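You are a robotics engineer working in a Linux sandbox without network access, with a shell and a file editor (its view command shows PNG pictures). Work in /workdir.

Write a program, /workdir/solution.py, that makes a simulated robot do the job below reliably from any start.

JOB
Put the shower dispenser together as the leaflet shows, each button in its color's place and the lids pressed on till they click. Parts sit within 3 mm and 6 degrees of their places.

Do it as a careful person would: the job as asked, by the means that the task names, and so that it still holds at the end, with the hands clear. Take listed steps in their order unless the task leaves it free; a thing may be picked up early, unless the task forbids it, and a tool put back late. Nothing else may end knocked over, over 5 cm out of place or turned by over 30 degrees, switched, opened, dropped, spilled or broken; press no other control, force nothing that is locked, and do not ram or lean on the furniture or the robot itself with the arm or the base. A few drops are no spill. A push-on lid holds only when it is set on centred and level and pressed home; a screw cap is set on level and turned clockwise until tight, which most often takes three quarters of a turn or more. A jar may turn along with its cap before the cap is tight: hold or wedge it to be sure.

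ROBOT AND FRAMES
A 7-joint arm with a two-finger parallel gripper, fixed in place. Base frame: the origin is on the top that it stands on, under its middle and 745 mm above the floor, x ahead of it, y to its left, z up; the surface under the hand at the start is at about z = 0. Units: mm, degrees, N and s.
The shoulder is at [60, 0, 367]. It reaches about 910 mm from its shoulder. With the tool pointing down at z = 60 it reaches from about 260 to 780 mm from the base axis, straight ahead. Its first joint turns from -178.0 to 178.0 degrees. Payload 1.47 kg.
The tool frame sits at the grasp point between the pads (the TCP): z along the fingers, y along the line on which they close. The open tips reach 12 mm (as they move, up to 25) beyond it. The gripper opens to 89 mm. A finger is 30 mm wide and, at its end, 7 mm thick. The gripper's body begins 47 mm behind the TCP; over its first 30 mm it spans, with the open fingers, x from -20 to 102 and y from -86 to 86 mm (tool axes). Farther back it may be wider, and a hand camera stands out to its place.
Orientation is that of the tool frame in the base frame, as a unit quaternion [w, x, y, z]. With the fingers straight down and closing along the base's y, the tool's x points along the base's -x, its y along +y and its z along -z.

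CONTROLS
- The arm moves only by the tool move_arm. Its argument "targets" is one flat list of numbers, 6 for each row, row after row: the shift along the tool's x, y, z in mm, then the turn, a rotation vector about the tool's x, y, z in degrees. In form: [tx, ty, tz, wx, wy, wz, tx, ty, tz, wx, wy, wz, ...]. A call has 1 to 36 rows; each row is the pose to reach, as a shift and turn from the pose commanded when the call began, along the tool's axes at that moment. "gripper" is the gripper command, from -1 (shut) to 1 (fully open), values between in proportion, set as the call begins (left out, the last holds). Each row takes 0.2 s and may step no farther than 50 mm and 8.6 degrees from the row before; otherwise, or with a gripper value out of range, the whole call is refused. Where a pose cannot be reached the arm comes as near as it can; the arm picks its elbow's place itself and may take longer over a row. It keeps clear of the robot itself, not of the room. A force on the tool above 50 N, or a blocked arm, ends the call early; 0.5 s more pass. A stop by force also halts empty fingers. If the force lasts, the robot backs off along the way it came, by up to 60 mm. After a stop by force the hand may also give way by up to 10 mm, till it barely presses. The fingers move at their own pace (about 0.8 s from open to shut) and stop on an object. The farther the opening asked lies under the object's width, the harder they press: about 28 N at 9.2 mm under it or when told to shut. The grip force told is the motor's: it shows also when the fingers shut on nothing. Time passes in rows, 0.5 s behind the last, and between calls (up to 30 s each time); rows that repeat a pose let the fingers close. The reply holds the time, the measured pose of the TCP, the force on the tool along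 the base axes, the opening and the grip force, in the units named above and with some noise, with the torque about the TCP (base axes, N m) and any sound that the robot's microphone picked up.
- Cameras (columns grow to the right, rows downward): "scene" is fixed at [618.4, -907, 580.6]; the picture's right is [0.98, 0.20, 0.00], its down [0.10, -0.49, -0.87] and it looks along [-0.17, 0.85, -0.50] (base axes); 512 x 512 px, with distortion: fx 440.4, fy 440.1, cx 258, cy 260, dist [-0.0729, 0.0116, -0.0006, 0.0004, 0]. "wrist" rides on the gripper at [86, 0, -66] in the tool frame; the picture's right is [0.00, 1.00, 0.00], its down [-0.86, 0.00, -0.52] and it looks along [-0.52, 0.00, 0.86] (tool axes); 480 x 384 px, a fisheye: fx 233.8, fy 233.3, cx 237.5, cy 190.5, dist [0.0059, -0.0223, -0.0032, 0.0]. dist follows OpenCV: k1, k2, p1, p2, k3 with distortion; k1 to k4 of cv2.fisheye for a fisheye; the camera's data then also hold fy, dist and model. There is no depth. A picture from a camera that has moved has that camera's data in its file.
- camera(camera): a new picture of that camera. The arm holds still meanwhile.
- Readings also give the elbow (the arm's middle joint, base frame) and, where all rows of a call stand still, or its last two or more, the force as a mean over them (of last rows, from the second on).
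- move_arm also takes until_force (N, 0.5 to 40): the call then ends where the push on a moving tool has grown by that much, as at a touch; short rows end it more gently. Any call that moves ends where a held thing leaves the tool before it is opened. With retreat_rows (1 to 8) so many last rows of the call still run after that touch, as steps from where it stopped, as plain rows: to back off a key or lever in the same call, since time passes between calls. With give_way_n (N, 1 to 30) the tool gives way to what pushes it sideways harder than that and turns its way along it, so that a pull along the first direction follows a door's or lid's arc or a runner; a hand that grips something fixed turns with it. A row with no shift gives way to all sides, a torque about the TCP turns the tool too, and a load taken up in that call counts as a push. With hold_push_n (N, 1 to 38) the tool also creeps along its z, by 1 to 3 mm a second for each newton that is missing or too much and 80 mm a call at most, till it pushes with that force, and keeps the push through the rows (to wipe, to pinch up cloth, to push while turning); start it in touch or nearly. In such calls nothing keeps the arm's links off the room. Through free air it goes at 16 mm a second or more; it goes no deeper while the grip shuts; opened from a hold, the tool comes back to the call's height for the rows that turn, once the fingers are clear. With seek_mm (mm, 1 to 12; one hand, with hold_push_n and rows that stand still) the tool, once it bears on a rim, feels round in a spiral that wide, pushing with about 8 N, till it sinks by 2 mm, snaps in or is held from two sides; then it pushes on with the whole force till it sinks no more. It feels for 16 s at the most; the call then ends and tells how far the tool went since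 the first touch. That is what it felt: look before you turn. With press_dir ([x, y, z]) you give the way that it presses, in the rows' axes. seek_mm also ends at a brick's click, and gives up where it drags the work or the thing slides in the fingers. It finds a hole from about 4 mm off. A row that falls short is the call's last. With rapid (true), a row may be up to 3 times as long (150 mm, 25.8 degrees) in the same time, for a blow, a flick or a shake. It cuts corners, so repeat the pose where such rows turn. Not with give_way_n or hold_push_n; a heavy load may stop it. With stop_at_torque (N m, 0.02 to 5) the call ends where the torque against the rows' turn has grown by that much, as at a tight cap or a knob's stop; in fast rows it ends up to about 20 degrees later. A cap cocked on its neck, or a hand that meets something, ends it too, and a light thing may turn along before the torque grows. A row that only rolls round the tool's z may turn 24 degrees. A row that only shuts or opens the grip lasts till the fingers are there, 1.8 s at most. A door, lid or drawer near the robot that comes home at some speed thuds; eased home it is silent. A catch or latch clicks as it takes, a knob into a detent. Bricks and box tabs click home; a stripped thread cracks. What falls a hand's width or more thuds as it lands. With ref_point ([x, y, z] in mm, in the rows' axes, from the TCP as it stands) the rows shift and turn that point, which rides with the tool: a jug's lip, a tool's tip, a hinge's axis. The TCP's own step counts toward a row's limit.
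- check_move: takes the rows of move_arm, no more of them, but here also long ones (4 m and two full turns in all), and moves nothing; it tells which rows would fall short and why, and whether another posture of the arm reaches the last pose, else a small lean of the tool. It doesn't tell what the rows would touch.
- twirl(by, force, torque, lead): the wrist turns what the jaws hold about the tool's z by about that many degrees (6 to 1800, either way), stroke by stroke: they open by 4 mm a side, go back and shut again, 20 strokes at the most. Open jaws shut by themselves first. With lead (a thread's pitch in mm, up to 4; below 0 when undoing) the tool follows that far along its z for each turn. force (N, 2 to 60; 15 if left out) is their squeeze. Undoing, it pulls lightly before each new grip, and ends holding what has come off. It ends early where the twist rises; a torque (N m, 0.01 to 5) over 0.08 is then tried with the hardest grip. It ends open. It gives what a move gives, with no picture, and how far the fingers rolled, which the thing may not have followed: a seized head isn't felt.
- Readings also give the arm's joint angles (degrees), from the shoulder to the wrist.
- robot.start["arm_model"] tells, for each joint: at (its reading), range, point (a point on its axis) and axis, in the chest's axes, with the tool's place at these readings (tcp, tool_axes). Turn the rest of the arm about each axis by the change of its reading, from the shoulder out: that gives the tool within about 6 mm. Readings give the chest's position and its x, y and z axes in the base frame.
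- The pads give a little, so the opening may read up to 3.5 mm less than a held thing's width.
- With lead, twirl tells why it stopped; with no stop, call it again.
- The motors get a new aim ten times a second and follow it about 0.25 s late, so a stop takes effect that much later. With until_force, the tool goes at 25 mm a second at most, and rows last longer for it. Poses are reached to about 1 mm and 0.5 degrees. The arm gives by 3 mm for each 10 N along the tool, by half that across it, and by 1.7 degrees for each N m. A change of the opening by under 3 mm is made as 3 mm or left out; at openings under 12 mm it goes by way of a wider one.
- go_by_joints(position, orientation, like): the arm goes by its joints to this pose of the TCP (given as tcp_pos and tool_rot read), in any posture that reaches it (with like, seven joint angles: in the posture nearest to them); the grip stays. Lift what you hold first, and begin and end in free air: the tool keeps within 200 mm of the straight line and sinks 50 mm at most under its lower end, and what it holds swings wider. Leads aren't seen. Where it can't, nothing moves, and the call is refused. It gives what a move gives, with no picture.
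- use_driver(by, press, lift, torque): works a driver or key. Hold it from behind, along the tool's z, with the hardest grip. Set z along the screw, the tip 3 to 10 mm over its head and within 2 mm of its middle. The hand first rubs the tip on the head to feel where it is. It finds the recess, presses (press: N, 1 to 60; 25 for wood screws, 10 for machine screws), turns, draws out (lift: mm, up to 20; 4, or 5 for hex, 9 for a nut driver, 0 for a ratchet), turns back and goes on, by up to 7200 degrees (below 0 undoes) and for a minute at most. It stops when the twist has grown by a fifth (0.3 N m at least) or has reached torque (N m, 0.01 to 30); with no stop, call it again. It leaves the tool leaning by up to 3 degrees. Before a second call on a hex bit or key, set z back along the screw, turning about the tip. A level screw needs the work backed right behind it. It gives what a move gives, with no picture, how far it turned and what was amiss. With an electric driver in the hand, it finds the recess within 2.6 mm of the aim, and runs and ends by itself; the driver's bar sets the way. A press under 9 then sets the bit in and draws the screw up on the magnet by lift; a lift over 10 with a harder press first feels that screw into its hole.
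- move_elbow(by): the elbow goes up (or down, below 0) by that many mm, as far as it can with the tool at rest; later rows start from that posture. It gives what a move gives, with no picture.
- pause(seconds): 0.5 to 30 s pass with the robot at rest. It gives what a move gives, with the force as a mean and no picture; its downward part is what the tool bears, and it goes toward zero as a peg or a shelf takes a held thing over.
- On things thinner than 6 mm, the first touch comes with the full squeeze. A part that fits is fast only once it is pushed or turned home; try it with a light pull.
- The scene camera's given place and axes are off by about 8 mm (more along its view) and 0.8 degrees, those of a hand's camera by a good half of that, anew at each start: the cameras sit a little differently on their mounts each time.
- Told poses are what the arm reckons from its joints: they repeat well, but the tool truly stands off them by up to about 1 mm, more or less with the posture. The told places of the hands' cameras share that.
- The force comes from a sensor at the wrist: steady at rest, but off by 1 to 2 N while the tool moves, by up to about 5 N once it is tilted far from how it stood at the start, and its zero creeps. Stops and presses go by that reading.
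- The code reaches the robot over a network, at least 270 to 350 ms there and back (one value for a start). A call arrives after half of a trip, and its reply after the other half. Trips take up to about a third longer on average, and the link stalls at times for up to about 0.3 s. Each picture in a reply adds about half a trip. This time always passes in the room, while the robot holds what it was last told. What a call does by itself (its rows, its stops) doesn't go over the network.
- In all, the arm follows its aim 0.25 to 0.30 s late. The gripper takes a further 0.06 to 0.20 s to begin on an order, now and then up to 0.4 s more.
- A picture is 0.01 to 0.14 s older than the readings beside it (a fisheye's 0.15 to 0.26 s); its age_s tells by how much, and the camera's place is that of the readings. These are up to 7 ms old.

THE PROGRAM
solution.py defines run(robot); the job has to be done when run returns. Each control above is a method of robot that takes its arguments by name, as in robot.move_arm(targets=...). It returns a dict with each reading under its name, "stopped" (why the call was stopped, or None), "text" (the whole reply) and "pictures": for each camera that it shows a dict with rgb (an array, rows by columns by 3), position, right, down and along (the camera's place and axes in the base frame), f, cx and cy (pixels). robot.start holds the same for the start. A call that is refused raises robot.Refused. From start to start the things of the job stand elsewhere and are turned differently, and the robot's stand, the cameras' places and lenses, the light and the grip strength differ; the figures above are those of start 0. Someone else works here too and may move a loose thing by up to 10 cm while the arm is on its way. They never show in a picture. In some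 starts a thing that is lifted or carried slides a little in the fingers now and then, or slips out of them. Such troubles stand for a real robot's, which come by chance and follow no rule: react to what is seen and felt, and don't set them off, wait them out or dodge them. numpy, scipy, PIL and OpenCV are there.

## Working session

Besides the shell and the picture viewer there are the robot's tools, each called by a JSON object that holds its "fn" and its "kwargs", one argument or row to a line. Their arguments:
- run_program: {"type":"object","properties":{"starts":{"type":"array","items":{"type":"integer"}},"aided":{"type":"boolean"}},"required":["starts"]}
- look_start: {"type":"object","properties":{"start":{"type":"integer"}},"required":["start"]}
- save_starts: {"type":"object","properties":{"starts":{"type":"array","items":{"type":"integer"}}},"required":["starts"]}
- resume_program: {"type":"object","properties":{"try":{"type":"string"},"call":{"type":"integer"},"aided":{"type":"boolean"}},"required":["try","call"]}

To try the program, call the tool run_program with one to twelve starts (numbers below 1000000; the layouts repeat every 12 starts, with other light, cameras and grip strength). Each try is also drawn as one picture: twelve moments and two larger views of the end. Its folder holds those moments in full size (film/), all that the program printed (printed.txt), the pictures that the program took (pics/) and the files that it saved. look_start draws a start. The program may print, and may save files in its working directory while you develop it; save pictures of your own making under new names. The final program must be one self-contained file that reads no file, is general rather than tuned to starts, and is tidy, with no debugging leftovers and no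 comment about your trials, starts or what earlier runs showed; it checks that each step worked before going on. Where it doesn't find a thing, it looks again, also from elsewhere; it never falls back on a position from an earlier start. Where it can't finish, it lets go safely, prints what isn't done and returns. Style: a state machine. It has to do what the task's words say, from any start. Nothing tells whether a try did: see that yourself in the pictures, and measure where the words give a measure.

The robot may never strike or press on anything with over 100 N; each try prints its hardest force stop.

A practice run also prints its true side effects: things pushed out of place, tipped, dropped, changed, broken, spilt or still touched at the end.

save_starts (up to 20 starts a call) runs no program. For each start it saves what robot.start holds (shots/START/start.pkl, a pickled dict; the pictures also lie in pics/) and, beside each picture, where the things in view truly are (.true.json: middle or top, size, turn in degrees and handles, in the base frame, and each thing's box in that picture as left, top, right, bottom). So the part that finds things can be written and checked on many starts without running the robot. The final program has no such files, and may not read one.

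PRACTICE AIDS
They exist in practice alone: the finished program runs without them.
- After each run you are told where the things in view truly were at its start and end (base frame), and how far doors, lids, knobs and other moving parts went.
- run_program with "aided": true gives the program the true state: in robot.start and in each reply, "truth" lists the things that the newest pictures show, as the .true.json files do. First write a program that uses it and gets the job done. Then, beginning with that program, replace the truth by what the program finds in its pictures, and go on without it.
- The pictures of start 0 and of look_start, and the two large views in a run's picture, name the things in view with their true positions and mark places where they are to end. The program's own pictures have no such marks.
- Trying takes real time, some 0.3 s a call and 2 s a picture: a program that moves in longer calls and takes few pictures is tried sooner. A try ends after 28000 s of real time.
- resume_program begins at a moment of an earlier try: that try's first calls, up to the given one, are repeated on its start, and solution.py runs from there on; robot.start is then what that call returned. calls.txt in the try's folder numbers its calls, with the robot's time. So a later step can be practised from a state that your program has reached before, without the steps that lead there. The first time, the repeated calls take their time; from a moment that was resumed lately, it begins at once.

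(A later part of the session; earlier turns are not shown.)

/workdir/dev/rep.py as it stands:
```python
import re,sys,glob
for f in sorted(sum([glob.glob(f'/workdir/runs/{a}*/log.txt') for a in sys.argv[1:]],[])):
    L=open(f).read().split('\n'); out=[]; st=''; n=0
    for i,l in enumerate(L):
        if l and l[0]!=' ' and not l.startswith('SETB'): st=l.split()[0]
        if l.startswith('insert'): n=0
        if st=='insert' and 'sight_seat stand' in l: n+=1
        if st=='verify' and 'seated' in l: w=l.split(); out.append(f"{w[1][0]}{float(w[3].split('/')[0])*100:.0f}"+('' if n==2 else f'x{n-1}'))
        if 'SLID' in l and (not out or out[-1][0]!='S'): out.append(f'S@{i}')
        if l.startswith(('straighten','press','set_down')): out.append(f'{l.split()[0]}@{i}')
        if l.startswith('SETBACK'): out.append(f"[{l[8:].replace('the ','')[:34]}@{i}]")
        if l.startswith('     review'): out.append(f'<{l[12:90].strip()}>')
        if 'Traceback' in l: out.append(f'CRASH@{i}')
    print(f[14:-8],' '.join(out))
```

{"fn": "run_program", "kwargs": {
  "starts": [51,52,53,54,55,56]
}}

```text
start 51: the program ran to its end; ended at 1137 s after 680 calls; force stops 0; side effects: none; picture: runs/039_start51/film.png
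truly, at the start (base frame, mm): dispenser stand middle [360.0, -45.0, 61.0], turned -57.0 degrees; pump middle [186.0, 195.0, 21.0], turned -111.0 degrees; orange button middle [139.0, 335.0, 15.0], turned -64.0 degrees; soap chamber middle [527.0, 114.0, 45.0], turned -17.0 degrees; pump middle [95.0, 280.0, 21.0], turned -104.0 degrees; purple button middle [459.0, 53.0, 15.0], turned -91.0 degrees; soap chamber middle [799.0, -299.0, 45.0], turned 128.0 degrees; pump middle [275.0, 134.0, 21.0], turned 24.0 degrees; green button middle [166.0, 367.0, 15.0], turned -51.0 degrees; soap chamber middle [588.0, -165.0, 45.0], turned 134.0 degrees; chamber lid middle [675.0, -227.0, 11.0], turned 44.0 degrees; chamber lid middle [465.0, -217.0, 11.0], turned 151.0 degrees; chamber lid middle [612.0, -471.0, 11.0], turned 149.0 degrees; leaflet middle [348.0, 412.0, 133.0], turned -45.0 degrees
truly, at the end (base frame, mm): dispenser stand middle [360.0, -45.0, 61.0], turned -57.0 degrees; pump middle [359.0, -47.0, 71.0], turned -57.0 degrees; orange button middle [288.0, 1.0, 72.0], turned -57.0 degrees; soap chamber middle [375.0, -36.0, 129.0], turned -57.0 degrees; pump middle [317.0, 19.0, 71.0], turned -57.0 degrees; purple button middle [331.0, -64.0, 72.0], turned -57.0 degrees; soap chamber middle [332.0, 29.0, 129.0], turned -57.0 degrees; pump middle [401.0, -112.0, 71.0], turned -57.0 degrees; green button middle [373.0, -130.0, 72.0], turned -57.0 degrees; soap chamber middle [417.0, -102.0, 129.0], turned -57.0 degrees; chamber lid middle [371.0, -38.0, 178.0], turned -147.0 degrees; chamber lid middle [413.0, -105.0, 178.0], turned 123.0 degrees; chamber lid middle [328.0, 27.0, 178.0], turned -57.0 degrees
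Setback: the chamber slipped out of the fingers.
Setback: the chamber is not where it was seen.
The dispenser is put together.

start 52: the program ran to its end; ended at 1110 s after 660 calls; force stops 0; side effects: none; picture: runs/039_start52/film.png
truly, at the start (base frame, mm): dispenser stand middle [456.0, 61.0, 61.0], turned 45.0 degrees; pump middle [249.0, 5.0, 21.0], turned -67.0 degrees; orange button middle [138.0, 368.0, 15.0], turned -26.0 degrees; soap chamber middle [577.0, -32.0, 45.0], turned 75.0 degrees; pump middle [278.0, -88.0, 21.0], turned -40.0 degrees; purple button middle [242.0, 291.0, 15.0], turned 152.0 degrees; soap chamber middle [715.0, -128.0, 45.0], turned -66.0 degrees; pump middle [329.0, 146.0, 21.0], turned 73.0 degrees; green button middle [80.0, 421.0, 15.0], turned -80.0 degrees; soap chamber middle [477.0, -174.0, 45.0], turned -4.0 degrees; chamber lid middle [382.0, -309.0, 11.0], turned -37.0 degrees; chamber lid middle [470.0, -401.0, 11.0], turned -19.0 degrees; chamber lid middle [751.0, -267.0, 11.0], turned 30.0 degrees
truly, at the end (base frame, mm): dispenser stand middle [456.0, 61.0, 61.0], turned 45.0 degrees; pump middle [458.0, 59.0, 71.0], turned 45.0 degrees; orange button middle [426.0, -20.0, 72.0], turned 45.0 degrees; soap chamber middle [500.0, 128.0, 129.0], turned 45.0 degrees; pump middle [402.0, 5.0, 71.0], turned 45.0 degrees; purple button middle [481.0, 35.0, 72.0], turned 45.0 degrees; soap chamber middle [445.0, 73.0, 129.0], turned 45.0 degrees; pump middle [513.0, 115.0, 71.0], turned 45.0 degrees; green button middle [536.0, 91.0, 72.0], turned 45.0 degrees; soap chamber middle [389.0, 18.0, 129.0], turned 45.0 degrees; chamber lid middle [503.0, 124.0, 178.0], turned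 -135.0 degrees; chamber lid middle [448.0, 69.0, 178.0], turned -135.0 degrees; chamber lid middle [393.0, 14.0, 178.0], turned 135.0 degrees; leaflet middle [335.0, 419.0, 133.0], turned -44.0 degrees
Setback: the pump is not where it was seen.
The dispenser is put together.

start 53: the program ran to its end; ended at 992 s after 616 calls; force stops 0; side effects: none; picture: runs/039_start53/film.png
truly, at the start (base frame, mm): dispenser stand middle [287.0, 301.0, 61.0], turned 88.0 degrees; pump middle [230.0, 106.0, 21.0], turned 7.0 degrees; orange button middle [130.0, 315.0, 15.0], turned 148.0 degrees; soap chamber middle [570.0, 506.0, 45.0], turned -50.0 degrees; pump middle [-184.0, 304.0, 21.0], turned 11.0 degrees; purple button middle [-298.0, 284.0, 15.0], turned -24.0 degrees; soap chamber middle [543.0, 362.0, 45.0], turned -61.0 degrees; pump middle [-95.0, 280.0, 21.0], turned 149.0 degrees; green button middle [165.0, 398.0, 15.0], turned -95.0 degrees; soap chamber middle [594.0, 221.0, 45.0], turned -142.0 degrees; chamber lid middle [452.0, 3.0, 11.0], turned -52.0 degrees; chamber lid middle [356.0, 55.0, 11.0], turned 171.0 degrees; chamber lid middle [419.0, 193.0, 11.0], turned -132.0 degrees
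truly, at the end (base frame, mm): dispenser stand middle [287.0, 301.0, 61.0], turned 88.0 degrees; pump middle [292.0, 379.0, 71.0], turned 88.0 degrees; orange button middle [320.0, 221.0, 72.0], turned 88.0 degrees; soap chamber middle [271.0, 302.0, 129.0], turned 88.0 degrees; pump middle [286.0, 223.0, 71.0], turned 88.0 degrees; purple button middle [322.0, 299.0, 72.0], turned 88.0 degrees; soap chamber middle [274.0, 380.0, 129.0], turned 88.0 degrees; pump middle [289.0, 301.0, 71.0], turned 88.0 degrees; green button middle [326.0, 377.0, 72.0], turned 88.0 degrees; soap chamber middle [267.0, 223.0, 129.0], turned 88.0 degrees; chamber lid middle [279.0, 380.0, 178.0], turned 88.0 degrees; chamber lid middle [272.0, 223.0, 178.0], turned -3.0 degrees; chamber lid middle [276.0, 302.0, 178.0], turned -92.0 degrees
Setback: the pump is not where it was seen.
The dispenser is put together.

start 54: the program ran to its end; ended at 1022 s after 612 calls; force stops 0; side effects: none; picture: runs/039_start54/film.png
truly, at the start (base frame, mm): dispenser stand middle [346.0, -238.0, 61.0], turned 93.0 degrees; pump middle [186.0, -70.0, 21.0], turned -91.0 degrees; orange button middle [330.0, -7.0, 15.0], turned -133.0 degrees; soap chamber middle [398.0, -424.0, 45.0], turned -32.0 degrees; pump middle [268.0, 192.0, 21.0], turned -141.0 degrees; purple button middle [237.0, -286.0, 15.0], turned 129.0 degrees; soap chamber middle [226.0, -714.0, 45.0], turned 79.0 degrees; pump middle [249.0, 112.0, 21.0], turned -90.0 degrees; green button middle [391.0, 164.0, 15.0], turned -98.0 degrees; soap chamber middle [214.0, -602.0, 45.0], turned -135.0 degrees; chamber lid middle [124.0, -225.0, 11.0], turned 157.0 degrees; chamber lid middle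 [176.0, -479.0, 11.0], turned 84.0 degrees; chamber lid middle [171.0, -381.0, 11.0], turned 81.0 degrees
truly, at the end (base frame, mm): dispenser stand middle [346.0, -238.0, 61.0], turned 93.0 degrees; pump middle [353.0, -316.0, 71.0], turned 93.0 degrees; orange button middle [386.0, -314.0, 72.0], turned 93.0 degrees; soap chamber middle [334.0, -318.0, 129.0], turned 93.0 degrees; pump middle [344.0, -161.0, 71.0], turned 93.0 degrees; purple button middle [381.0, -236.0, 72.0], turned 94.0 degrees; soap chamber middle [330.0, -240.0, 129.0], turned 93.0 degrees; pump middle [348.0, -238.0, 71.0], turned 94.0 degrees; green button middle [377.0, -159.0, 72.0], turned 93.0 degrees; soap chamber middle [325.0, -162.0, 129.0], turned 93.0 degrees; chamber lid middle [335.0, -239.0, 178.0], turned -177.0 degrees; chamber lid middle [330.0, -161.0, 178.0], turned 3.0 degrees; chamber lid middle [339.0, -317.0, 178.0], turned -87.0 degrees; leaflet middle [545.0, -29.0, 133.0], turned -91.0 degrees
Setback: the arm cannot get down to the pump this way.
The dispenser is put together.

start 55: the program ran to its end; ended at 1151 s after 714 calls; force stops 0; side effects: none; picture: runs/039_start55/film.png
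truly, at the start (base frame, mm): dispenser stand middle [199.0, 452.0, 61.0], turned -96.0 degrees; pump middle [213.0, 616.0, 21.0], turned -87.0 degrees; orange button middle [334.0, 759.0, 15.0], turned -49.0 degrees; soap chamber middle [279.0, 242.0, 45.0], turned 90.0 degrees; pump middle [316.0, 687.0, 21.0], turned -93.0 degrees; purple button middle [368.0, 420.0, 15.0], turned -9.0 degrees; soap chamber middle [429.0, 272.0, 45.0], turned 101.0 degrees; pump middle [350.0, 531.0, 21.0], turned -179.0 degrees; green button middle [328.0, 606.0, 15.0], turned -22.0 degrees; soap chamber middle [472.0, 59.0, 45.0], turned -47.0 degrees; chamber lid middle [383.0, 169.0, 11.0], turned -162.0 degrees; chamber lid middle [175.0, 130.0, 11.0], turned -22.0 degrees; chamber lid middle [361.0, 58.0, 11.0], turned -98.0 degrees
truly, at the end (base frame, mm): dispenser stand middle [199.0, 452.0, 61.0], turned -96.0 degrees; pump middle [205.0, 530.0, 71.0], turned -96.0 degrees; orange button middle [171.0, 534.0, 72.0], turned -96.0 degrees; soap chamber middle [223.0, 529.0, 129.0], turned -96.0 degrees; pump middle [190.0, 375.0, 71.0], turned -96.0 degrees; purple button middle [164.0, 456.0, 72.0], turned -96.0 degrees; soap chamber middle [208.0, 373.0, 129.0], turned -96.0 degrees; pump middle [197.0, 452.0, 71.0], turned -96.0 degrees; green button middle [157.0, 378.0, 72.0], turned -96.0 degrees; soap chamber middle [216.0, 451.0, 129.0], turned -96.0 degrees; chamber lid middle [211.0, 451.0, 178.0], turned 174.0 degrees; chamber lid middle [219.0, 529.0, 178.0], turned -96.0 degrees; chamber lid middle [203.0, 374.0, 178.0], turned 84.0 degrees
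Setback: the middle button does not show in its place.
Setback: the middle button does not show in its place.
Setback: the middle button does not show in its place.
Setback: the chamber is not where it was seen.
The dispenser is put together.

start 56: the program ran to its end; ended at 977 s after 581 calls; force stops 0; side effects: none; picture: runs/039_start56/film.png
truly, at the start (base frame, mm): dispenser stand middle [226.0, -195.0, 61.0], turned -87.0 degrees; pump middle [355.0, 52.0, 21.0], turned 33.0 degrees; orange button middle [367.0, -48.0, 15.0], turned -141.0 degrees; soap chamber middle [464.0, -504.0, 45.0], turned -111.0 degrees; pump middle [363.0, -163.0, 21.0], turned 177.0 degrees; purple button middle [193.0, 189.0, 15.0], turned -12.0 degrees; soap chamber middle [375.0, -311.0, 45.0], turned -172.0 degrees; pump middle [379.0, 249.0, 21.0], turned 176.0 degrees; green button middle [244.0, 97.0, 15.0], turned 58.0 degrees; soap chamber middle [359.0, -404.0, 45.0], turned -137.0 degrees; chamber lid middle [184.0, -434.0, 11.0], turned 134.0 degrees; chamber lid middle [219.0, -693.0, 11.0], turned -39.0 degrees; chamber lid middle [149.0, -588.0, 11.0], turned -171.0 degrees; leaflet middle [525.0, 70.0, 133.0], turned -89.0 degrees
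truly, at the end (base frame, mm): dispenser stand middle [226.0, -195.0, 61.0], turned -87.0 degrees; pump middle [225.0, -195.0, 71.0], turned -87.0 degrees; orange button middle [187.0, -119.0, 72.0], turned -87.0 degrees; soap chamber middle [240.0, -116.0, 129.0], turned -87.0 degrees; pump middle [229.0, -273.0, 71.0], turned -87.0 degrees; purple button middle [191.0, -197.0, 72.0], turned -87.0 degrees; soap chamber middle [247.0, -272.0, 129.0], turned -87.0 degrees; pump middle [221.0, -117.0, 71.0], turned -87.0 degrees; green button middle [195.0, -275.0, 72.0], turned -87.0 degrees; soap chamber middle [244.0, -194.0, 129.0], turned -87.0 degrees; chamber lid middle [242.0, -272.0, 178.0], turned -87.0 degrees; chamber lid middle [235.0, -117.0, 178.0], turned -87.0 degrees; chamber lid middle [239.0, -194.0, 178.0], turned -177.0 degrees
The dispenser is put together.
```

```bash
cd /workdir; python3 dev/rep.py 039 | cut -c1-900
```

```text
039_start51 p78 p69 set_down@190 S@231 p81 <xxx......... []> b83 b81 b53 <xxxxxx...... []> [chamber slipped out of fingers@495] <xxxxxx...... []> [chamber is not where it was seen@538] <xxxxxx...... []> S@594 c79 c78 c78 <xxxxxxxxx... []> l74 S@859 l70 set_down@913 l86 <xxxxxxxxxxxx []>
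039_start52 p74 p80 [pump is not where it was seen@172] <.xx......... []> set_down@237 p80 <xxx......... []> b85 b94 S@473 b95 <xxxxxx...... []> c77 c73 c76 <xxxxxxxxx... []> l86 set_down@812 l92 l88 <xxxxxxxxxxxx []>
039_start53 [pump is not where it was seen@61] <............ []> p76 p81 p84 <xxx......... []> b93 b95 b94 <xxxxxx...... []> c71 c76 c70 <xxxxxxxxx... []> l87 l89 l81 <xxxxxxxxxxxx []>
039_start54 [arm cannot get down to pump this w@60] set_down@82 p69 p62 p77 <xxx......... []> b83 b95 b89 <xxxxxx...... []> c76 c73 c78 <xxxxxxxxx... []> l85 l86 l90 <xxxxxxxxxxxx []>
039_start55 p73 p81 set_down@166 p75 <xxx......... []> S@270 b39 [middle button does not show in its@303] <xxx......... [('middle button', -0.2, 3.4, -18.6, 41.9, -0.3, 0.6)]> straighten@347 b38 [middle button does not show in its@359] <xxx......... [('middle button', -0.2, 2.7, -17.6, 38.5, 0.2, 0.7)]> straighten@404 b36 [middle button does not show in its@416] <xxx......... [('middle button', 0.1, 2.8, -17.0, 36.2, 0.1, 0.2)]> straighten@461 b89 b90 b90 <xxxxxx...... []> c83 [chamber is not where it was seen@688] c87 c76 <xxxxxxxxx... []> set_down@870 l85 l86 l88 <xxxxxxxxxxxx []>
039_start56 p64 p53 p77 <xxx......... []> b86 b93 b82 <xxxxxx...... []> c84 c78 c74 <xxxxxxxxx... []> l88 l87 l89 <xxxxxxxxxxxx []>
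```

```bash
cd /workdir; sed -n '262,303p;338,360p;395,417p;452,475p' runs/039_start55/log.txt | cut -c1-150
```

```text
carry t=320 button middle button
   #178 look 43 ['carry', 'run']
     trial button agree 0.92/43 at [366.6 420.1 119.2] rot [-0.4  0.2] yaw -8.6
     held  [-4.6  0.  32. ] [-14.8   0.1  -0.1]
   #179 324s go_by_joints  -> [298.7 452.  161.6] F[0.1 0.1 0.1] w43.9  q [71, 27, -11, 108, 9, 55, 58]
   #180 329s go_by_joints  -> [166.9 454.6 166.8] F[ 0.  -0.2 -0.4] w43.9  q [72, 16, 0, 125, 21, 44, -119]
insert t=329 button middle button
   #181 look 44 ['sight_seat', 'insert']
     trial button agree 0.68/43 at [163.1 455.3 134.5] rot [1.9 0.2] yaw -95.7
     held SLID [-10.5   0.   46.4] [-18.1  -0.   -0. ]
     sight_seat stand agree 0.78/95 at [198.9 451.8   0.3] rot [0. 0.] yaw -95.6
   #183 331s move_arm  -> [169.9 454.5 138.9] F[-0.3 -0.1  0.2] w43.9 
   #184 look 45 ['sight_seat', 'insert']
     trial button agree 0.39/58 at [164.7 455.   91.7] rot [ 0.  -0.1] yaw -95.7
     held  [-10.4   0.1  46.5] [-18.3  -0.1   0. ]
     sight_seat stand agree 0.81/47 at [199.1 452.2   0.2] rot [0. 0.] yaw -95.5
   #185 333s move_arm  -> [167.6 454.6 129.8] F[-0.4  0.  -0.1] w43.9 
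   #186 335s move_arm  -> [167.6 454.6 129.8] F[-0.3 -0.1 -0.2] w43.9 
   #187 336s move_arm  -> [167.5 454.6 127.7] F[-0.5 -0.6 -0.1] w43.9 
   #188 337s move_arm  -> [167.4 454.7 126.7] F[-0.2 -0.3 -0.2] w43.9 
   #189 339s move_arm  -> [167.3 454.7 125.7] F[-0.4 -0.4 -0.2] w43.9 
   #190 340s move_arm  -> [167.3 455.  123.2] F[-0.5 -0.4 -0.3] w43.9 
   #191 342s move_arm  -> [167.4 454.7 122.1] F[-0.5 -0.2 -0.4] w43.9 
   #192 343s move_arm  -> [167.3 454.3 121. ] F[-0.4  0.  -0.4] w43.9 
   #193 345s move_arm  -> [167.5 454.6 116.4] F[-0.1 -0.1 -0.2] w43.9 
   #194 346s move_arm  -> [167.7 454.9 112.6] F[-0.4 -0.4  0.2] w43.9 
   #195 348s move_arm  -> [167.  454.4 108.4] F[0.2 0.  0.1] w43.9 
   #196 349s move_arm  -> [166.9 454.4 107.5] F[0.1 0.  0.1] w43.9 
   #197 350s move_arm  -> [166.9 454.4 106.3] F[0.2 0.  0. ] w43.9 
   #198 352s move_arm  -> [167.2 454.4 103.8] F[-0.2 -0.7  0.1] w43.9 
   #199 353s move_arm  -> [167.2 454.5 103.8] F[-0.2 -0.5  0.2] w43.9 
ease_back t=353 button middle button
   #200 355s move_arm  -> [168.3 455.  103.9] F[ 0.1 -0.7  0.1] w43.9 
   #201 356s move_arm  -> [169.5 454.9 104.8] F[-0.5 -0.2  0.1] w43.9 
   #202 358s move_arm  -> [170.9 454.5 104.6] F[-0.8 -0.3 -0.2] w43.9 
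   #203 359s move_arm  -> [171.  454.4 104.6] F[-2.8 -0.2  0.4] w43.9 
   #204 361s move_arm  -> [171.  454.4 104.5] F[-0.8  0.  -0.1] w43.9 
   #205 363s move_arm {'gripper': 0.34983127109111356} -> [171.  454.4 104.5] F[-0.2 -0.3  0. ] w59.9 
   #206 364s move_arm  -> [170.8 454.  166.6] F[-0.4 -0.1 -0.1] w59.9 
verify t=364 button middle button
   #207 look 46 ['verify', 'run']
     seated button agree 0.39/76 at [163.5 455.5  56.1] rot [ 0.3 -0.1] yaw -95.7
pick t=397 button middle button
   #225 398s move_arm {'gripper': 0.34983127109111356} -> [144.  457.2 167.4] F[1.1 0.6 0.9] w59.9 
   #226 look 54 ['pick', 'run']
     locate button agree 0.80/57 at [168.4 455.1  37.7] rot [42.1 -0.1] yaw -95.7
   #228 401s move_arm  -> [145.4 457.1  99.1] F[0.8 0.8 1.2] w59.9 
   #229 look 55 ['pick', 'run']
     locate button agree 0.68/85 at [166.1 455.6  37.2] rot [37.9 -0.2] yaw -95.6
   #230 402s move_arm  -> [144.5 459.   94. ] F[0.9 0.8 1.2] w59.9 
   #231 404s move_arm {'until_force': 7} -> [145.3 457.6  66.2] F[0.8 0.7 1. ] w59.9 
   #232 407s move_arm {'gripper': -1.0} -> [145.3 457.4  66.2] F[0.9 0.6 1.3] w43.9 
straighten t=407 button middle button
   #233 408s move_arm {'until_force': 12} -> [147.4 457.2  71.8] F[0.4 0.8 0.8] w43.9 
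   #234 410s move_arm {'until_force': 12} -> [149.6 456.8  75.6] F[0.5 0.5 0.5] w43.9 
   #235 412s move_arm {'until_force': 12} -> [153.5 456.7  81.4] F[0.4 0.4 0.3] w43.9 
   #236 414s move_arm {'until_force': 12} -> [156.1 456.4  85.1] F[-0.2  0.2  0.4] w43.9 
   #237 415s move_arm {'until_force': 12} -> [160.9 454.6  88.6] F[-0.1  0.2  0.1] w43.9 
   #238 417s move_arm {'until_force': 12} -> [165.9 455.6  92.4] F[-0.9 -0.1  0.2] w43.9 
   #239 419s move_arm {'gripper': 0.34983127109111356} -> [166.  455.5  92.3] F[-0.4 -0.4  0.3] w59.9 
   #240 421s move_arm  -> [166.1 456.1 171. ] F[-0.2 -0.2  0. ] w60.5 
verify t=421 button middle button
   #241 look 56 ['verify', 'run']
     seated button agree 0.38/85 at [164.8 454.7  57.2] rot [-0.2  0. ] yaw -95.4
SETBACK the middle button does not show in its place
pick t=454 button middle button
   #260 455s move_arm {'gripper': 0.34983127109111356} -> [144.2 456.7 167.4] F[0.8 1.  1.1] w59.9 
   #261 look 64 ['pick', 'run']
     locate button agree 0.61/57 at [167.  455.4  38.4] rot [38.6 -0.1] yaw -95.4
   #263 458s move_arm  -> [144.3 457.1 101.4] F[1.  1.  1.2] w59.9 
   #264 look 65 ['pick', 'run']
     locate button agree 0.52/85 at [167.5 455.4  38.4] rot [38.8  0.2] yaw -95.5
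   #265 459s move_arm  -> [145.5 458.7  94.5] F[1.1 1.3 1.3] w59.9 
   #266 461s move_arm {'until_force': 7} -> [144.2 457.4  65.5] F[0.8 0.8 1.1] w59.9 
   #267 464s move_arm {'gripper': -1.0} -> [144.3 457.2  65.5] F[0.9 0.6 1.2] w43.9 
straighten t=464 button middle button
   #268 465s move_arm {'until_force': 12} -> [146.3 456.7  70.9] F[0.6 0.8 0.8] w43.9 
   #269 467s move_arm {'until_force': 12} -> [148.5 456.7  75.2] F[0.3 0.9 0.6] w43.9 
   #270 468s move_arm {'until_force': 12} -> [151.4 456.9  80.9] F[0.5 0.7 0.5] w43.9 
   #271 470s move_arm {'until_force': 12} -> [154.1 455.9  85.1] F[0.1 0.5 0.6] w43.9 
   #272 472s move_arm {'until_force': 12} -> [158.6 455.7  88.2] F[0.  0.5 0.4] w43.9 
   #273 473s move_arm {'until_force': 12} -> [162.9 455.3  93.1] F[-1.1  0.1  0.1] w43.9 
   #274 476s move_arm {'gripper': 0.34983127109111356} -> [163.1 455.2  92.9] F[-0.5 -0.1  0.3] w59.9 
   #275 478s move_arm  -> [163.3 455.9 170.9] F[-0.3  0.1  0. ] w60.5 
verify t=478 button middle button
   #276 look 66 ['verify', 'run']
     seated button agree 0.36/85 at [162.5 455.8  54.9] rot [0.1 0. ] yaw -95.6
SETBACK the middle button does not show in its place
pick t=514 button middle button
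   #295 516s move_arm {'gripper': 0.34983127109111356} -> [150.4 456.5 168.3] F[0.7 1.1 1.5] w59.9 
   #296 look 74 ['pick', 'run']
     locate button agree 0.73/57 at [166.9 455.2  39.7] rot [36.1 -0.2] yaw -95.5
   #298 518s move_arm  -> [150.2 456.3 101.9] F[0.3 1.2 1. ] w59.9 
   #299 look 75 ['pick', 'run']
     locate button agree 0.45/85 at [168.3 455.4  40.9] rot [38.9  0.4] yaw -95.4
   #300 520s move_arm  -> [150.5 456.7  96.5] F[0.5 0.8 1.8] w59.9 
   #301 522s move_arm {'until_force': 7} -> [150.8 456.5  68.7] F[0.5 1.6 1.5] w59.9 
   #302 524s move_arm {'gripper': -1.0} -> [150.7 456.4  68.6] F[0.4 1.6 1.5] w43.9 
straighten t=524 button middle button
   #303 526s move_arm {'until_force': 12} -> [152.5 456.3  72.9] F[0.7 0.7 0.9] w43.9 
   #304 528s move_arm {'until_force': 12} -> [154.9 456.4  76.4] F[1.6 0.8 1.1] w43.9 
   #305 529s move_arm {'until_force': 12} -> [157.5 455.7  80.6] F[0.7 0.4 2.1] w43.9 
   #306 531s move_arm {'until_force': 12} -> [160.9 456.5  84.5] F[-0.3 -0.3  5.3] w43.9 
   #307 533s move_arm {'until_force': 12} -> [164.2 456.1  87.4] F[-0.2 -0.7  6.6] w43.9 
   #308 534s move_arm {'until_force': 12} -> [167.9 455.2  90.1] F[-0.6  0.2  7.6] w43.9 
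   #309 537s move_arm {'gripper': 0.34983127109111356} -> [167.7 455.   90.2] F[-0.4  0.1  0.2] w59.9 
   #310 539s move_arm  -> [168.  454.1 164.6] F[-0.5  0.1  0.2] w59.9 
verify t=539 button middle button
   #311 look 76 ['verify', 'run']
     seated button agree 0.89/85 at [164.  455.1  58.2] rot [ 0.4 -0.1] yaw -95.2
   state 311
choose t=539 button middle button
```

```bash
cd /workdir && ls && wc -l src/*.py && cat build.sh && cat src/k_job.py
```

```text
build.sh
dev
pics
runs
shots
solution.py
src
start0
tmp
   113 src/a_geom.py
   125 src/b_shapes.py
   141 src/c_view.py
   282 src/d_plan.py
   129 src/e_arm.py
   122 src/f_table.py
   117 src/g_fit.py
   124 src/h_find.py
   201 src/i_grasp.py
   271 src/j_scene.py
   490 src/k_job.py
  2115 total
#!/bin/bash
cd /workdir; cat src/[a-z]_*.py > dev/lib.py; cat dev/lib.py "$@" > solution.py


# ---------------------------------------------------------------- the job

IN_HAND = np.array([0.8, 0.3, 0.8, 0.5, 1.5, 0.3])
NUDGED = np.array([2.0, 2.0, 0.4, 0.002, 0.002, 0.6])
# How far a part may have slid down between the pads.
SLIDES = (2, 4, 6, 8, 10, 12.5, 15)
# Offsets on the stand at which a part is tried, one after another, until it goes in.
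SEARCH = [(0, 0), (0, -1.3), (0, 0), (0, 1.5), (-1.6, -0.5), (1.6, -0.5), (0, -2.8), (0, 2.8)]


class Assembly:
    """The state machine: each state does one step, checks it, and returns the next state."""

    MAX_STATES, MAX_SETBACKS_IN_A_ROW, MAX_SEARCHES = 400, 10, 3

    def __init__(self, robot):
        self.robot, self.arm, self.scene = robot, Arm(robot), Scene()
        self.focus, self.visited, self.searches = EVERYWHERE, [], 0
        self.part = self.grasp = self.way = self.seat = self.target = self.exit = None

    def run(self):
        state, setbacks, progress = self.begin, 0, 0
        for _ in range(self.MAX_STATES):
            try:
                state = state()
            except (Setback, self.robot.Refused) as setback:
                print(f"Setback: {setback}.")
                filled = sum(seat.filled for seat in self.scene.seats)
                setbacks, progress = 1 if filled > progress else setbacks + 1, max(filled, progress)
                self.focus = getattr(setback, "focus", None) or self.focus
                state = self.recover if setbacks < self.MAX_SETBACKS_IN_A_ROW else None
            if not state:
                break
        self.withdraw()
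        left = [str(seat) for seat in self.scene.seats if not seat.filled or seat.shape is LID and not seat.clicked]
        print(f"Not done: {', '.join(left)}." if left else "The dispenser is put together.")

    # Getting about

    def travel(self, goals, obstacles, opening=0.0, count=4):
        """Takes the hand to one of some postures, with a load low over the table if it can; False if there is no way."""
        arm, table, refused = self.arm, self.scene.table, []
        goals = sorted(goals, key=lambda goal: goal[1] + joint_travel(arm.joints, goal[0]) / 600)[:count]
        for careful, (goal, _) in itertools.product((True, False) if arm.load else (False,), goals):
            ends = np.array([arm.pose.p, tool_at(goal).p])

            def allowed(q):
                tcp = link_frames(q)[-1][0]
                safe = (tcp[:, 2] < ends[:, 2].max() + 130) & (table.inset(tcp) > min(table.inset(ends).min() - 10, 80))
                return np.all([safe | (not careful)] + [np.abs(q - bad).max(1) > 10 for bad in refused], 0)

            for _ in range(3):
                path = obstacles.joint_path(arm.joints, goal, max(arm.opening, opening), arm.load, allowed)
                if not path:
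                    break
                failed = arm.follow(path)
                if failed is None:
                    return True
                refused.append(failed)
        return False

    def look_from(self, tools, showing=None):
        """A picture from one of some tool poses, an early one if it is as easy to get to, that shows some points; or None."""
        scene = self.scene
        obstacles, screens = scene.obstacles(floor=CARRY_HEIGHT), scene.fixtures() + scene.others(self.part)

        def usable(tool):
            eye = (tool @ WRIST_CAMERA).p
            hidden = showing is not None and any(
                sight_blocked(pose.to_local(showing), pose.to_local(eye), boxes, 3.0).mean() > 0.15 for pose, boxes in screens)
            return not hidden and obstacles.tool_clearance([tool], self.arm.opening) > 15

        reachable = filter(None, ([goal for goal in obstacles.reach(tool) if goal[1] < 8] for tool in tools if usable(tool)))
        while batch := list(itertools.islice(reachable, 6)):
            if self.travel([(q, cost + 0.7 * k) for k, goals in enumerate(batch) for q, cost in goals], obstacles, count=6):
                return self.arm.look()
        return None

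    def overview(self, least_area):
        """Adds the overview that shows most that is new, if it shows enough."""
        poses = self.scene.table.survey_poses(*self.focus, self.scene.fixtures())
        view = self.look_from(tool for area, tool in poses if area > least_area
                              and all(norm(tool.p - place) > 90 for place in self.visited))
        if view:
            self.visited.append(view.tool.p)
            self.scene.add(view)
        return view

    @staticmethod
    def aimed_at(point, heading, distance, lean=0.0):
        """The tool pose from which the camera looks straight at a point."""
        R = tool_axes(heading, lean)
        return Pose(point - R @ (WRIST_CAMERA.p + distance * WRIST_CAMERA.R[:, 2]), R)

    def stand_views(self, turn_by, distance, point=(0, 10, 60)):
        stand = self.scene.stand
        return [self.aimed_at(stand.to_world(point), stand.yaw + 90 + turn_by + aside, distance + more, lean)
                for more in (0, 60) for aside, lean in itertools.product((0, 20, -20), (0, -20))]

    def release(self, opening):
        self.arm.load = None
        self.arm.set_opening(opening)
        self.back_out()

    def back_out(self):
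        """Draws the hand straight out to the height it came in from."""
        if self.exit:
            (out, height), self.exit = self.exit, None
            self.arm.move(self.arm.pose.shifted(out * (height - self.arm.pose.p[2])))

    def withdraw(self):
        """Sets down what is still held and leaves the hand clear."""
        arm = self.arm
        try:
            self.back_out()
            if arm.load:
                try:
                    self.put_aside()()
                except Setback:
                    pass
            if arm.load:
                arm.move(arm.pose.shifted(-arm.pose.p[2] * Z), step=8, until_force=4)
                arm.load = None
                arm.set_opening(self.grasp.width + 12)
            arm.move(arm.pose.shifted(max(290 - arm.pose.p[2], 0) * Z))
        except (Setback, self.robot.Refused) as setback:
            print(f"Setback: {setback}.")

    # States that look

    def begin(self):
        pictures, arm = self.robot.start["pictures"], self.arm
        self.scene.table.add(View(pictures["scene"]), self.scene.fixtures())
        self.scene.add(View(pictures["wrist"], arm.opening))
        arm.move(arm.pose.shifted(max(360 - arm.pose.p[2], 0) * Z), opening=Arm.WIDE)
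        return self.survey

    def survey(self):
        scene = self.scene
        while self.overview(40000 if self.focus is EVERYWHERE else 8000):
            pass
        if not scene.unmoved(LEAFLET, scene.leaflet, 0.2) and not scene.find_leaflet():
            raise Setback("the leaflet was not found", EVERYWHERE)
        if not scene.unmoved(STAND, scene.stand, 0.4) and not scene.find_stand(calibrate=not self.arm.mount.any()):
            raise Setback("the stand was not found", EVERYWHERE)
        if not self.arm.mount.any():
            return self.calibrate
        return self.inspect if norm(scene.stand.p - self.focus[0]) < self.focus[1] + 60 else self.find_parts

    def calibrate(self):
        """Finds how the camera sits on the hand, from pictures of the stand from all sides."""
        scene = self.scene
        facing = wrap(np.degrees(np.arctan2(*(scene.stand.p - SHOULDER)[1::-1])) - scene.stand.yaw - 90)
        turns = sorted((0, 90, 180, 270), key=lambda turn_by: (turn_by - facing) % 360)
        views = [view for turn_by in turns if (view := self.look_from(self.stand_views(turn_by, 230)))]
        for view in views:
            view.set_mount(scene.views[0].mount)
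        if len(views) < 2:
            raise Setback("the stand could not be seen from close by", EVERYWHERE)
        stand, solids = scene.stand, [(BASE, MOUNT)]
        for reaches in (WIDE_REACHES, WIDE_REACHES, (3, 2, 1.5, 1.5)):
            stand = fit(STAND, stand, views + scene.views, solids, FLAT, reaches=reaches, calibrate=True)
        if agreement(STAND, stand, views, solids)[0] < 0.45:
            raise Setback("the stand is not where it was seen", EVERYWHERE)
        self.arm.mount, scene.stand = views[0].mount, stand
        scene.views += views
        scene.redraw(self.arm.mount)
        scene.leaflet = fit(LEAFLET, scene.leaflet, scene.views, solids + [(stand, STAND.bulk)])
        return self.find_parts

    def find_parts(self):
        scene = self.scene
        if not any(seat.hue is not None for seat in scene.seats) and not scene.read_leaflet(scene.views):
            plan = scene.leaflet.to_world([PLAN_BARS[1], 0, 45])
            view = self.look_from(self.aimed_at(plan, scene.easel.yaw + 90 + aside, distance)
                                  for distance in (300, 380) for aside in (0, 30, -30))
            if not (view and scene.read_leaflet([view])):
                raise Setback("the leaflet could not be read", EVERYWHERE)
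        scene.find_parts(*self.focus)
        if scene.missing() and self.focus is not EVERYWHERE:
            self.focus = EVERYWHERE
            return self.survey
        while scene.missing() and self.overview(1500):
            scene.find_parts(*self.focus)
        self.focus = None
        return self.choose

    def inspect(self):
        """Looks the stand over from three sides."""
        scene = self.scene
        views = [view for turn_by in (-50, 0, 50) if (view := self.look_from(self.stand_views(turn_by, 230, (0, -10, 100))))]
        if len(views) < 2:
            raise Setback("the stand could not be seen from close by", EVERYWHERE)
        scene.refit_stand(views)
        if self.focus:
            scene.find_parts(*self.focus)
        scene.review(views)
        if self.focus:
            return self.find_parts
        if scene.missing():
            raise Setback("a part has left its place", around(scene.stand.p))
        return self.choose

    def examine(self):
        """Makes sure from two sides which way round the chosen part lies."""
        scene, part = self.scene, self.part
        middle, level = part.pose.to_world(part.shape.middle), max(part.pose.R.T[:2], key=lambda axis: norm(axis[:2]))
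        views = []
        for side in np.degrees(np.arctan2(level[1], level[0])) + [0, 90]:
            headings = sorted([side, side + 180], key=lambda heading: -tool_axes(heading)[:, 0] @ self.arm.pose.R[:, 0])
            for stances in (((250, 8), (310, 8), (260, 0), (280, 22)), ((260, -12),)):
                tools = [self.aimed_at(middle, heading + aside, *stance)
                         for aside in (0, 25, -25) for stance in stances for heading in headings]
                if view := self.look_from(tools, part.pose.to_world(part.shape.corners)):
                    views.append(view)
                    break
        if views:
            found = recognise(part.spot, views, scene.around_part(part), [part.shape])
            if not found:
                raise Setback(f"the {part.shape.name} is not where it was seen", around(part.spot))
            part.pose, part.hue = found.pose, found.hue
        part.examined = True
        return self.choose

    # States that work

    def choose(self):
        """Picks the next part of the leaflet's current step, and how to take it."""
        scene = self.scene
        for seat in scene.seats:
            if seat.shape is LID and seat.filled and not seat.clicked:
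                self.seat = seat
                return self.press
        step = scene.step()
        if step is None:
            return None
        parts = [part for part in scene.loose if part.shape is step]
        for part in sorted(parts, key=lambda part: (-part.level, part is not self.part, norm(part.spot - scene.stand.p))):
            if not part.examined:
                self.part = part
                return self.examine
            planner = Planner(scene, part, margin=1.5)
            for _, grasp, way, seat in planner.plans(scene.seats_for(part))[:6]:
                if self.travel(way.goals, planner.travel, way.opening):
                    self.part, self.grasp, self.way, self.seat, self.searches = part, grasp, way, seat, 0
                    return self.pick
        self.searches += 1
        if self.searches > self.MAX_SEARCHES:
            return None
        raise Setback(f"no {step.name} was found within reach", EVERYWHERE)

    def locate(self, views):
        """Brings the chosen part's pose up to date from close pictures."""
        scene, part = self.scene, self.part
        solids = scene.around_part(part)
        pose = fit(part.shape, part.pose, views, solids, *((ASTRAY / 2, part.pose) if part.seat else ()))
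        if agreement(part.shape, pose, views[-1:], solids)[0] < 0.4:
            raise Setback(f"the {part.shape.name} is not where it was seen", around(part.spot))
        part.pose = pose

    def pick(self):
        arm, scene, part, grasp, way = self.arm, self.scene, self.part, self.grasp, self.way
        arm.move(way.hover, opening=way.opening, settle=3)
        views = [arm.look()]
        self.locate(views)
        scene.failed.append(way.tool)
        if not arm.can_run(arm.rows(part.pose @ grasp.tool, 15.0)):
            raise Setback(f"the arm cannot get down to the {part.shape.name} this way")
        self.exit, out = way.exit, way.exit[0] * (part.shape.depth + 14)
        arm.reach((part.pose @ grasp.tool).shifted(out))
        views.append(arm.look())
        self.locate(views)
        tool = part.pose @ grasp.tool
        arm.move(tool.shifted(out * 0.8), settle=0)
        arm.move(tool, step=5, until_force=7)
        if arm.pose.gap(tool)[0] > 2.5:
            raise Setback(f"the fingers met something on their way to the {part.shape.name}", around(part.spot))
        arm.set_opening(0)
        if not -4 < arm.opening - grasp.width < 2:
            arm.set_opening(way.opening)
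            raise Setback(f"the fingers did not close on the {part.shape.name}", around(part.spot))
        miss = tool.to_local(arm.pose.p) * [1, 0, 1]
        self.grasp = Grasp(part.shape, grasp.tool @ Pose(miss), grasp.width)
        arm.load, arm.grip_width = self.grasp.load, arm.opening
        scene.failed.pop()
        scene.loose.remove(part)
        scene.handled.add(part.shape)
        if part.seat and part.shape is BUTTON and part.pose.R[2, 2] < 0.98:
            return self.straighten
        (out, height), carrying = self.exit, Planner(scene, part, margin=1.5).carrying
        low = arm.pose.shifted(out * (height - arm.pose.p[2] - CARRY_HEIGHT + LOW_CARRY_HEIGHT + 2))
        if not part.seat and carrying.tool_clearance([low], arm.opening, arm.load) > 7:
            self.exit = out, low.p[2]
        part.seat = None
        self.back_out()
        return self.carry

    def straighten(self):
        """Swings a held button that has pulled its pump forward back up, and the pump with it."""
        arm, stand, seat = self.arm, self.scene.stand, self.part.seat
        self.seat, self.part.seat = seat, None
        local = stand.inv() @ arm.pose @ arm.load[1]
        angle = np.degrees(np.arctan2(local.R[2, 1], local.R[1, 1]))
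        rest = seat.tipped(angle).twist_to(local)
        for share in np.linspace(1, 0, 7)[1:]:
            if arm.move(stand @ seat.tipped(angle * share).nudged(rest * share) @ self.grasp.tool, step=2, until_force=12):
                break
        self.exit = Z, arm.pose.p[2] + seat.hover - seat.local.p[2]
        self.release(self.way.opening)
        return self.verify

    def check_load(self, view):
        """Finds in a picture how the held part sits in the fingers, and returns that grasp."""
        (shape, held), solids = self.grasp.load, self.scene.screens()
        pads = view.tool @ Pose((0, 0, 12))

        def trial(slide):
            pose = fit(shape, (view.tool @ held).shifted(-slide * Z), [view], solids, IN_HAND, pads, reaches=(3, 2, 1.5))
            share, count = agreement(shape, pose, [view], solids)
            return share * count, count, Grasp(shape, pose.inv() @ view.tool, self.grasp.width)

        shown, count, grasp = trial(0)
        if count < 25:
            return self.grasp
        best = max(map(trial, SLIDES), key=lambda result: result[0])
        if best[0] > max(1.2 * shown + 2.5, 0.45 * best[1]):
            self.grasp = grasp = best[2]
        elif shown < 0.3 * count:
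            raise Setback(f"it is unclear how the {shape.name} sits in the fingers")
        self.arm.load = grasp.load
        return grasp

    def carry(self):
        """Takes the held part over its seat, if this grasp is meant for that."""
        if not self.seat:
            return self.put_aside
        view, planner = self.arm.look(), Planner(self.scene, self.part, margin=0.0)
        grasp = self.check_load(view)
        if grasp.shape is BUTTON:
            held, turned = view.tool @ grasp.load[1], Pose.flat(0, 0, 180)
            if detail(BUTTON, held @ turned, [view]) > detail(BUTTON, held, [view]) + 2.8:
                self.grasp = grasp = Grasp(BUTTON, turned @ grasp.tool, grasp.width)
                self.arm.load = grasp.load
        seating = planner.seating(grasp, self.seat)
        if not seating:
            raise Setback(f"the {self.seat} cannot go in as it is held")
        self.target, self.way = seating
        if not self.travel(self.way.goals, planner.carrying):
            self.scene.failed.append(self.way.tool)
            raise Setback(f"there is no way to the place of the {self.seat}")
        return self.insert

    def put_aside(self):
        """Takes the held part over a clearing, turned so that it can be taken up in a better grasp."""
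        arm, scene, part = self.arm, self.scene, self.part
        grasp = Grasp(part.shape, arm.load[1].inv(), self.grasp.width)
        planner = Planner(scene, part, margin=1.5)
        for seats in (scene.seats_for(part), []):
            staging = planner.staging(grasp, seats)
            if staging and self.travel(staging[2].goals, planner.carrying):
                _, self.target, self.way = staging
                return self.set_down
        raise Setback(f"there is no way to put the {part.shape.name} anywhere")

    def set_down(self):
        """Lowers the held part until it touches the table, and lets go."""
        arm, part, way = self.arm, self.part, self.way
        self.scene.failed.append(way.tool)
        if not arm.can_run(arm.rows(way.tool, 15.0)):
            raise Setback(f"the arm cannot set the {part.shape.name} down this way")
        self.exit = way.exit
        arm.reach(way.tool.shifted(way.exit[0] * 25))
        arm.move(way.tool.shifted(-6 * Z), step=2, until_force=4)
        part.pose, part.level, part.examined = self.target.shifted((arm.pose.p - way.tool.p) * [1, 1, 0]), 0.0, False
        self.scene.loose.append(part)
        self.release(way.opening)
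        return self.recover if self.focus else self.choose

    def sight_seat(self, local):
        """Takes a picture and returns where a place on the stand is and the tool pose that puts the held part there."""
        scene, view = self.scene, self.arm.look()
        grasp = self.check_load(view)
        solids = [(BASE, MOUNT), *scene.built(), (view.tool @ grasp.load[1], grasp.shape.bulk)]
        stand = fit(STAND, scene.stand, [view], solids, NUDGED)
        if agreement(STAND, stand, [view], solids)[0] < 0.27:
            raise Setback("the stand is not where it was seen", around(scene.stand.p))
        if (stand @ local).gap(scene.stand @ local)[0] < 2:
            stand = scene.stand
        return stand @ local, stand @ local @ grasp.tool

    def lower(self, bottom, rest):
        """Lowers the held part in short steps, yielding to side forces, until it bears, clicks or is low enough.

        `bottom` is the height of the TCP with the part seated, and `rest` the force that is read in free air."""
        arm, seat = self.arm, self.seat
        for _ in range(45):
            height, push = arm.pose.p[2] - bottom, arm.force - rest
            if arm.clicked or height < seat.stop + 0.5 or push[2] > (seat.press if height < 4 else min(seat.press, 8)):
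                break
            side = push * [1, 1, 0]
            excess = norm(side) - 0.8 - 0.3 * push[2]
            sliding = 6 < height < seat.entry - 5 and push[2] < 1
            down = min(4.0 if sliding else 1.5, height - seat.stop)
            arm.shift(unit(side) * (excess > 0) * min(0.3 + 0.15 * excess, 0.8) - down * Z)
        return arm.pose.p[2] - bottom

    def ease_back(self, rest):
        """Eases a button that is on its pump backwards until the pump is felt to stand, so that it cannot topple."""
        back = self.scene.stand.R[:, 1]
        for _ in range(10):
            if (rest - self.arm.force) @ back > 0.8:
                break
            self.arm.shift(1.2 * back)
        self.arm.shift(-1.2 * back)

    def insert(self):
        arm, scene, seat = self.arm, self.scene, self.seat
        local = scene.stand.inv() @ self.target
        target, tool = self.sight_seat(local)
        scene.failed.append(self.way.tool)
        if not arm.can_run(arm.rows(tool, 15.0)):
            raise Setback(f"the arm cannot get down to the place of the {seat} this way")
        self.exit, arm.clicked = self.way.exit, False
        for x, y in SEARCH:
            arm.reach(tool.shifted((seat.entry + 12) * Z))
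            target, tool = self.sight_seat(local)
            for _ in range(2):
                arm.shift(target.p + scene.stand.R @ [x, y - seat.lead, seat.entry + 3] - (arm.pose @ arm.load[1]).p)
            rest = arm.force
            short = self.lower(arm.pose.p[2] - (arm.pose @ arm.load[1]).p[2] + target.p[2], rest)
            if arm.clicked or short < 3:
                break
            arm.shift((seat.entry + 5 - short) * Z)
        else:
            raise Setback(f"the {seat} stopped {short:.0f} mm short of its seat", around(scene.stand.p))
        scene.failed.pop()
        seat.clicked = arm.clicked
        arm.shift(max(arm.force[2] - rest[2] - 1.5, 0) * 0.3 * Z)
        if seat.shape is BUTTON:
            self.ease_back(rest)
        self.release(self.way.opening)
        return self.verify

    def verify(self):
        """Checks that the part sits in its place, and has the whole stand looked over when that ends a step."""
        if self.scene.seated(self.seat, [self.arm.look()]) < 0.45:
            raise Setback(f"the {self.seat} does not show in its place", around(self.scene.stand.p))
        self.seat.filled = True
        return self.choose if self.scene.step() is self.seat.shape else self.inspect

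    def press(self):
        """Presses a lid that has not clicked yet home with the shut fingertips."""
        arm, scene, seat = self.arm, self.scene, self.seat
        top = (scene.stand @ seat.local).to_world([0, 0, 21]) + finger_reach(0) * Z
        obstacles = scene.obstacles(floor=CARRY_HEIGHT)
        arm.set_opening(0)
        tools = [Pose(top + 30 * Z, tool_axes(scene.stand.yaw + turn_by)) for turn_by in (90, 0, 180, 270)]
        if not any(self.travel(obstacles.reach(tool), obstacles) for tool in tools):
            raise Setback(f"there is no way to the {seat}")
        arm.clicked = False
        arm.reach(Pose(top + 12 * Z, arm.pose.R))
        arm.move(Pose(top - 15 * Z, arm.pose.R), step=1, until_force=35)
        arm.move(Pose(top + 12 * Z, arm.pose.R))
        arm.move(Pose(top - 5 * Z, arm.pose.R), step=1, until_force=3)
        seat.clicked = arm.clicked or abs(arm.pose.p[2] - top[2]) < 2
        arm.move(Pose(top + 60 * Z, arm.pose.R), opening=Arm.WIDE)
        if not seat.clicked:
            seat.filled = False
            raise Setback(f"the {seat} did not click", around(scene.stand.p))
        return self.verify

    def recover(self):
        """Draws the hand out, frees it, and has the table looked at again where the setback asks for that."""
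        arm, scene = self.arm, self.scene
        self.back_out()
        if arm.load:
            return self.put_aside
        if not self.focus:
            return self.choose
        arm.set_opening(Arm.WIDE)
        self.visited, scene.views = [], []
        scene.table.forget()
        scene.add(arm.look())
        return self.survey


def run(robot):
    Assembly(robot).run()
```

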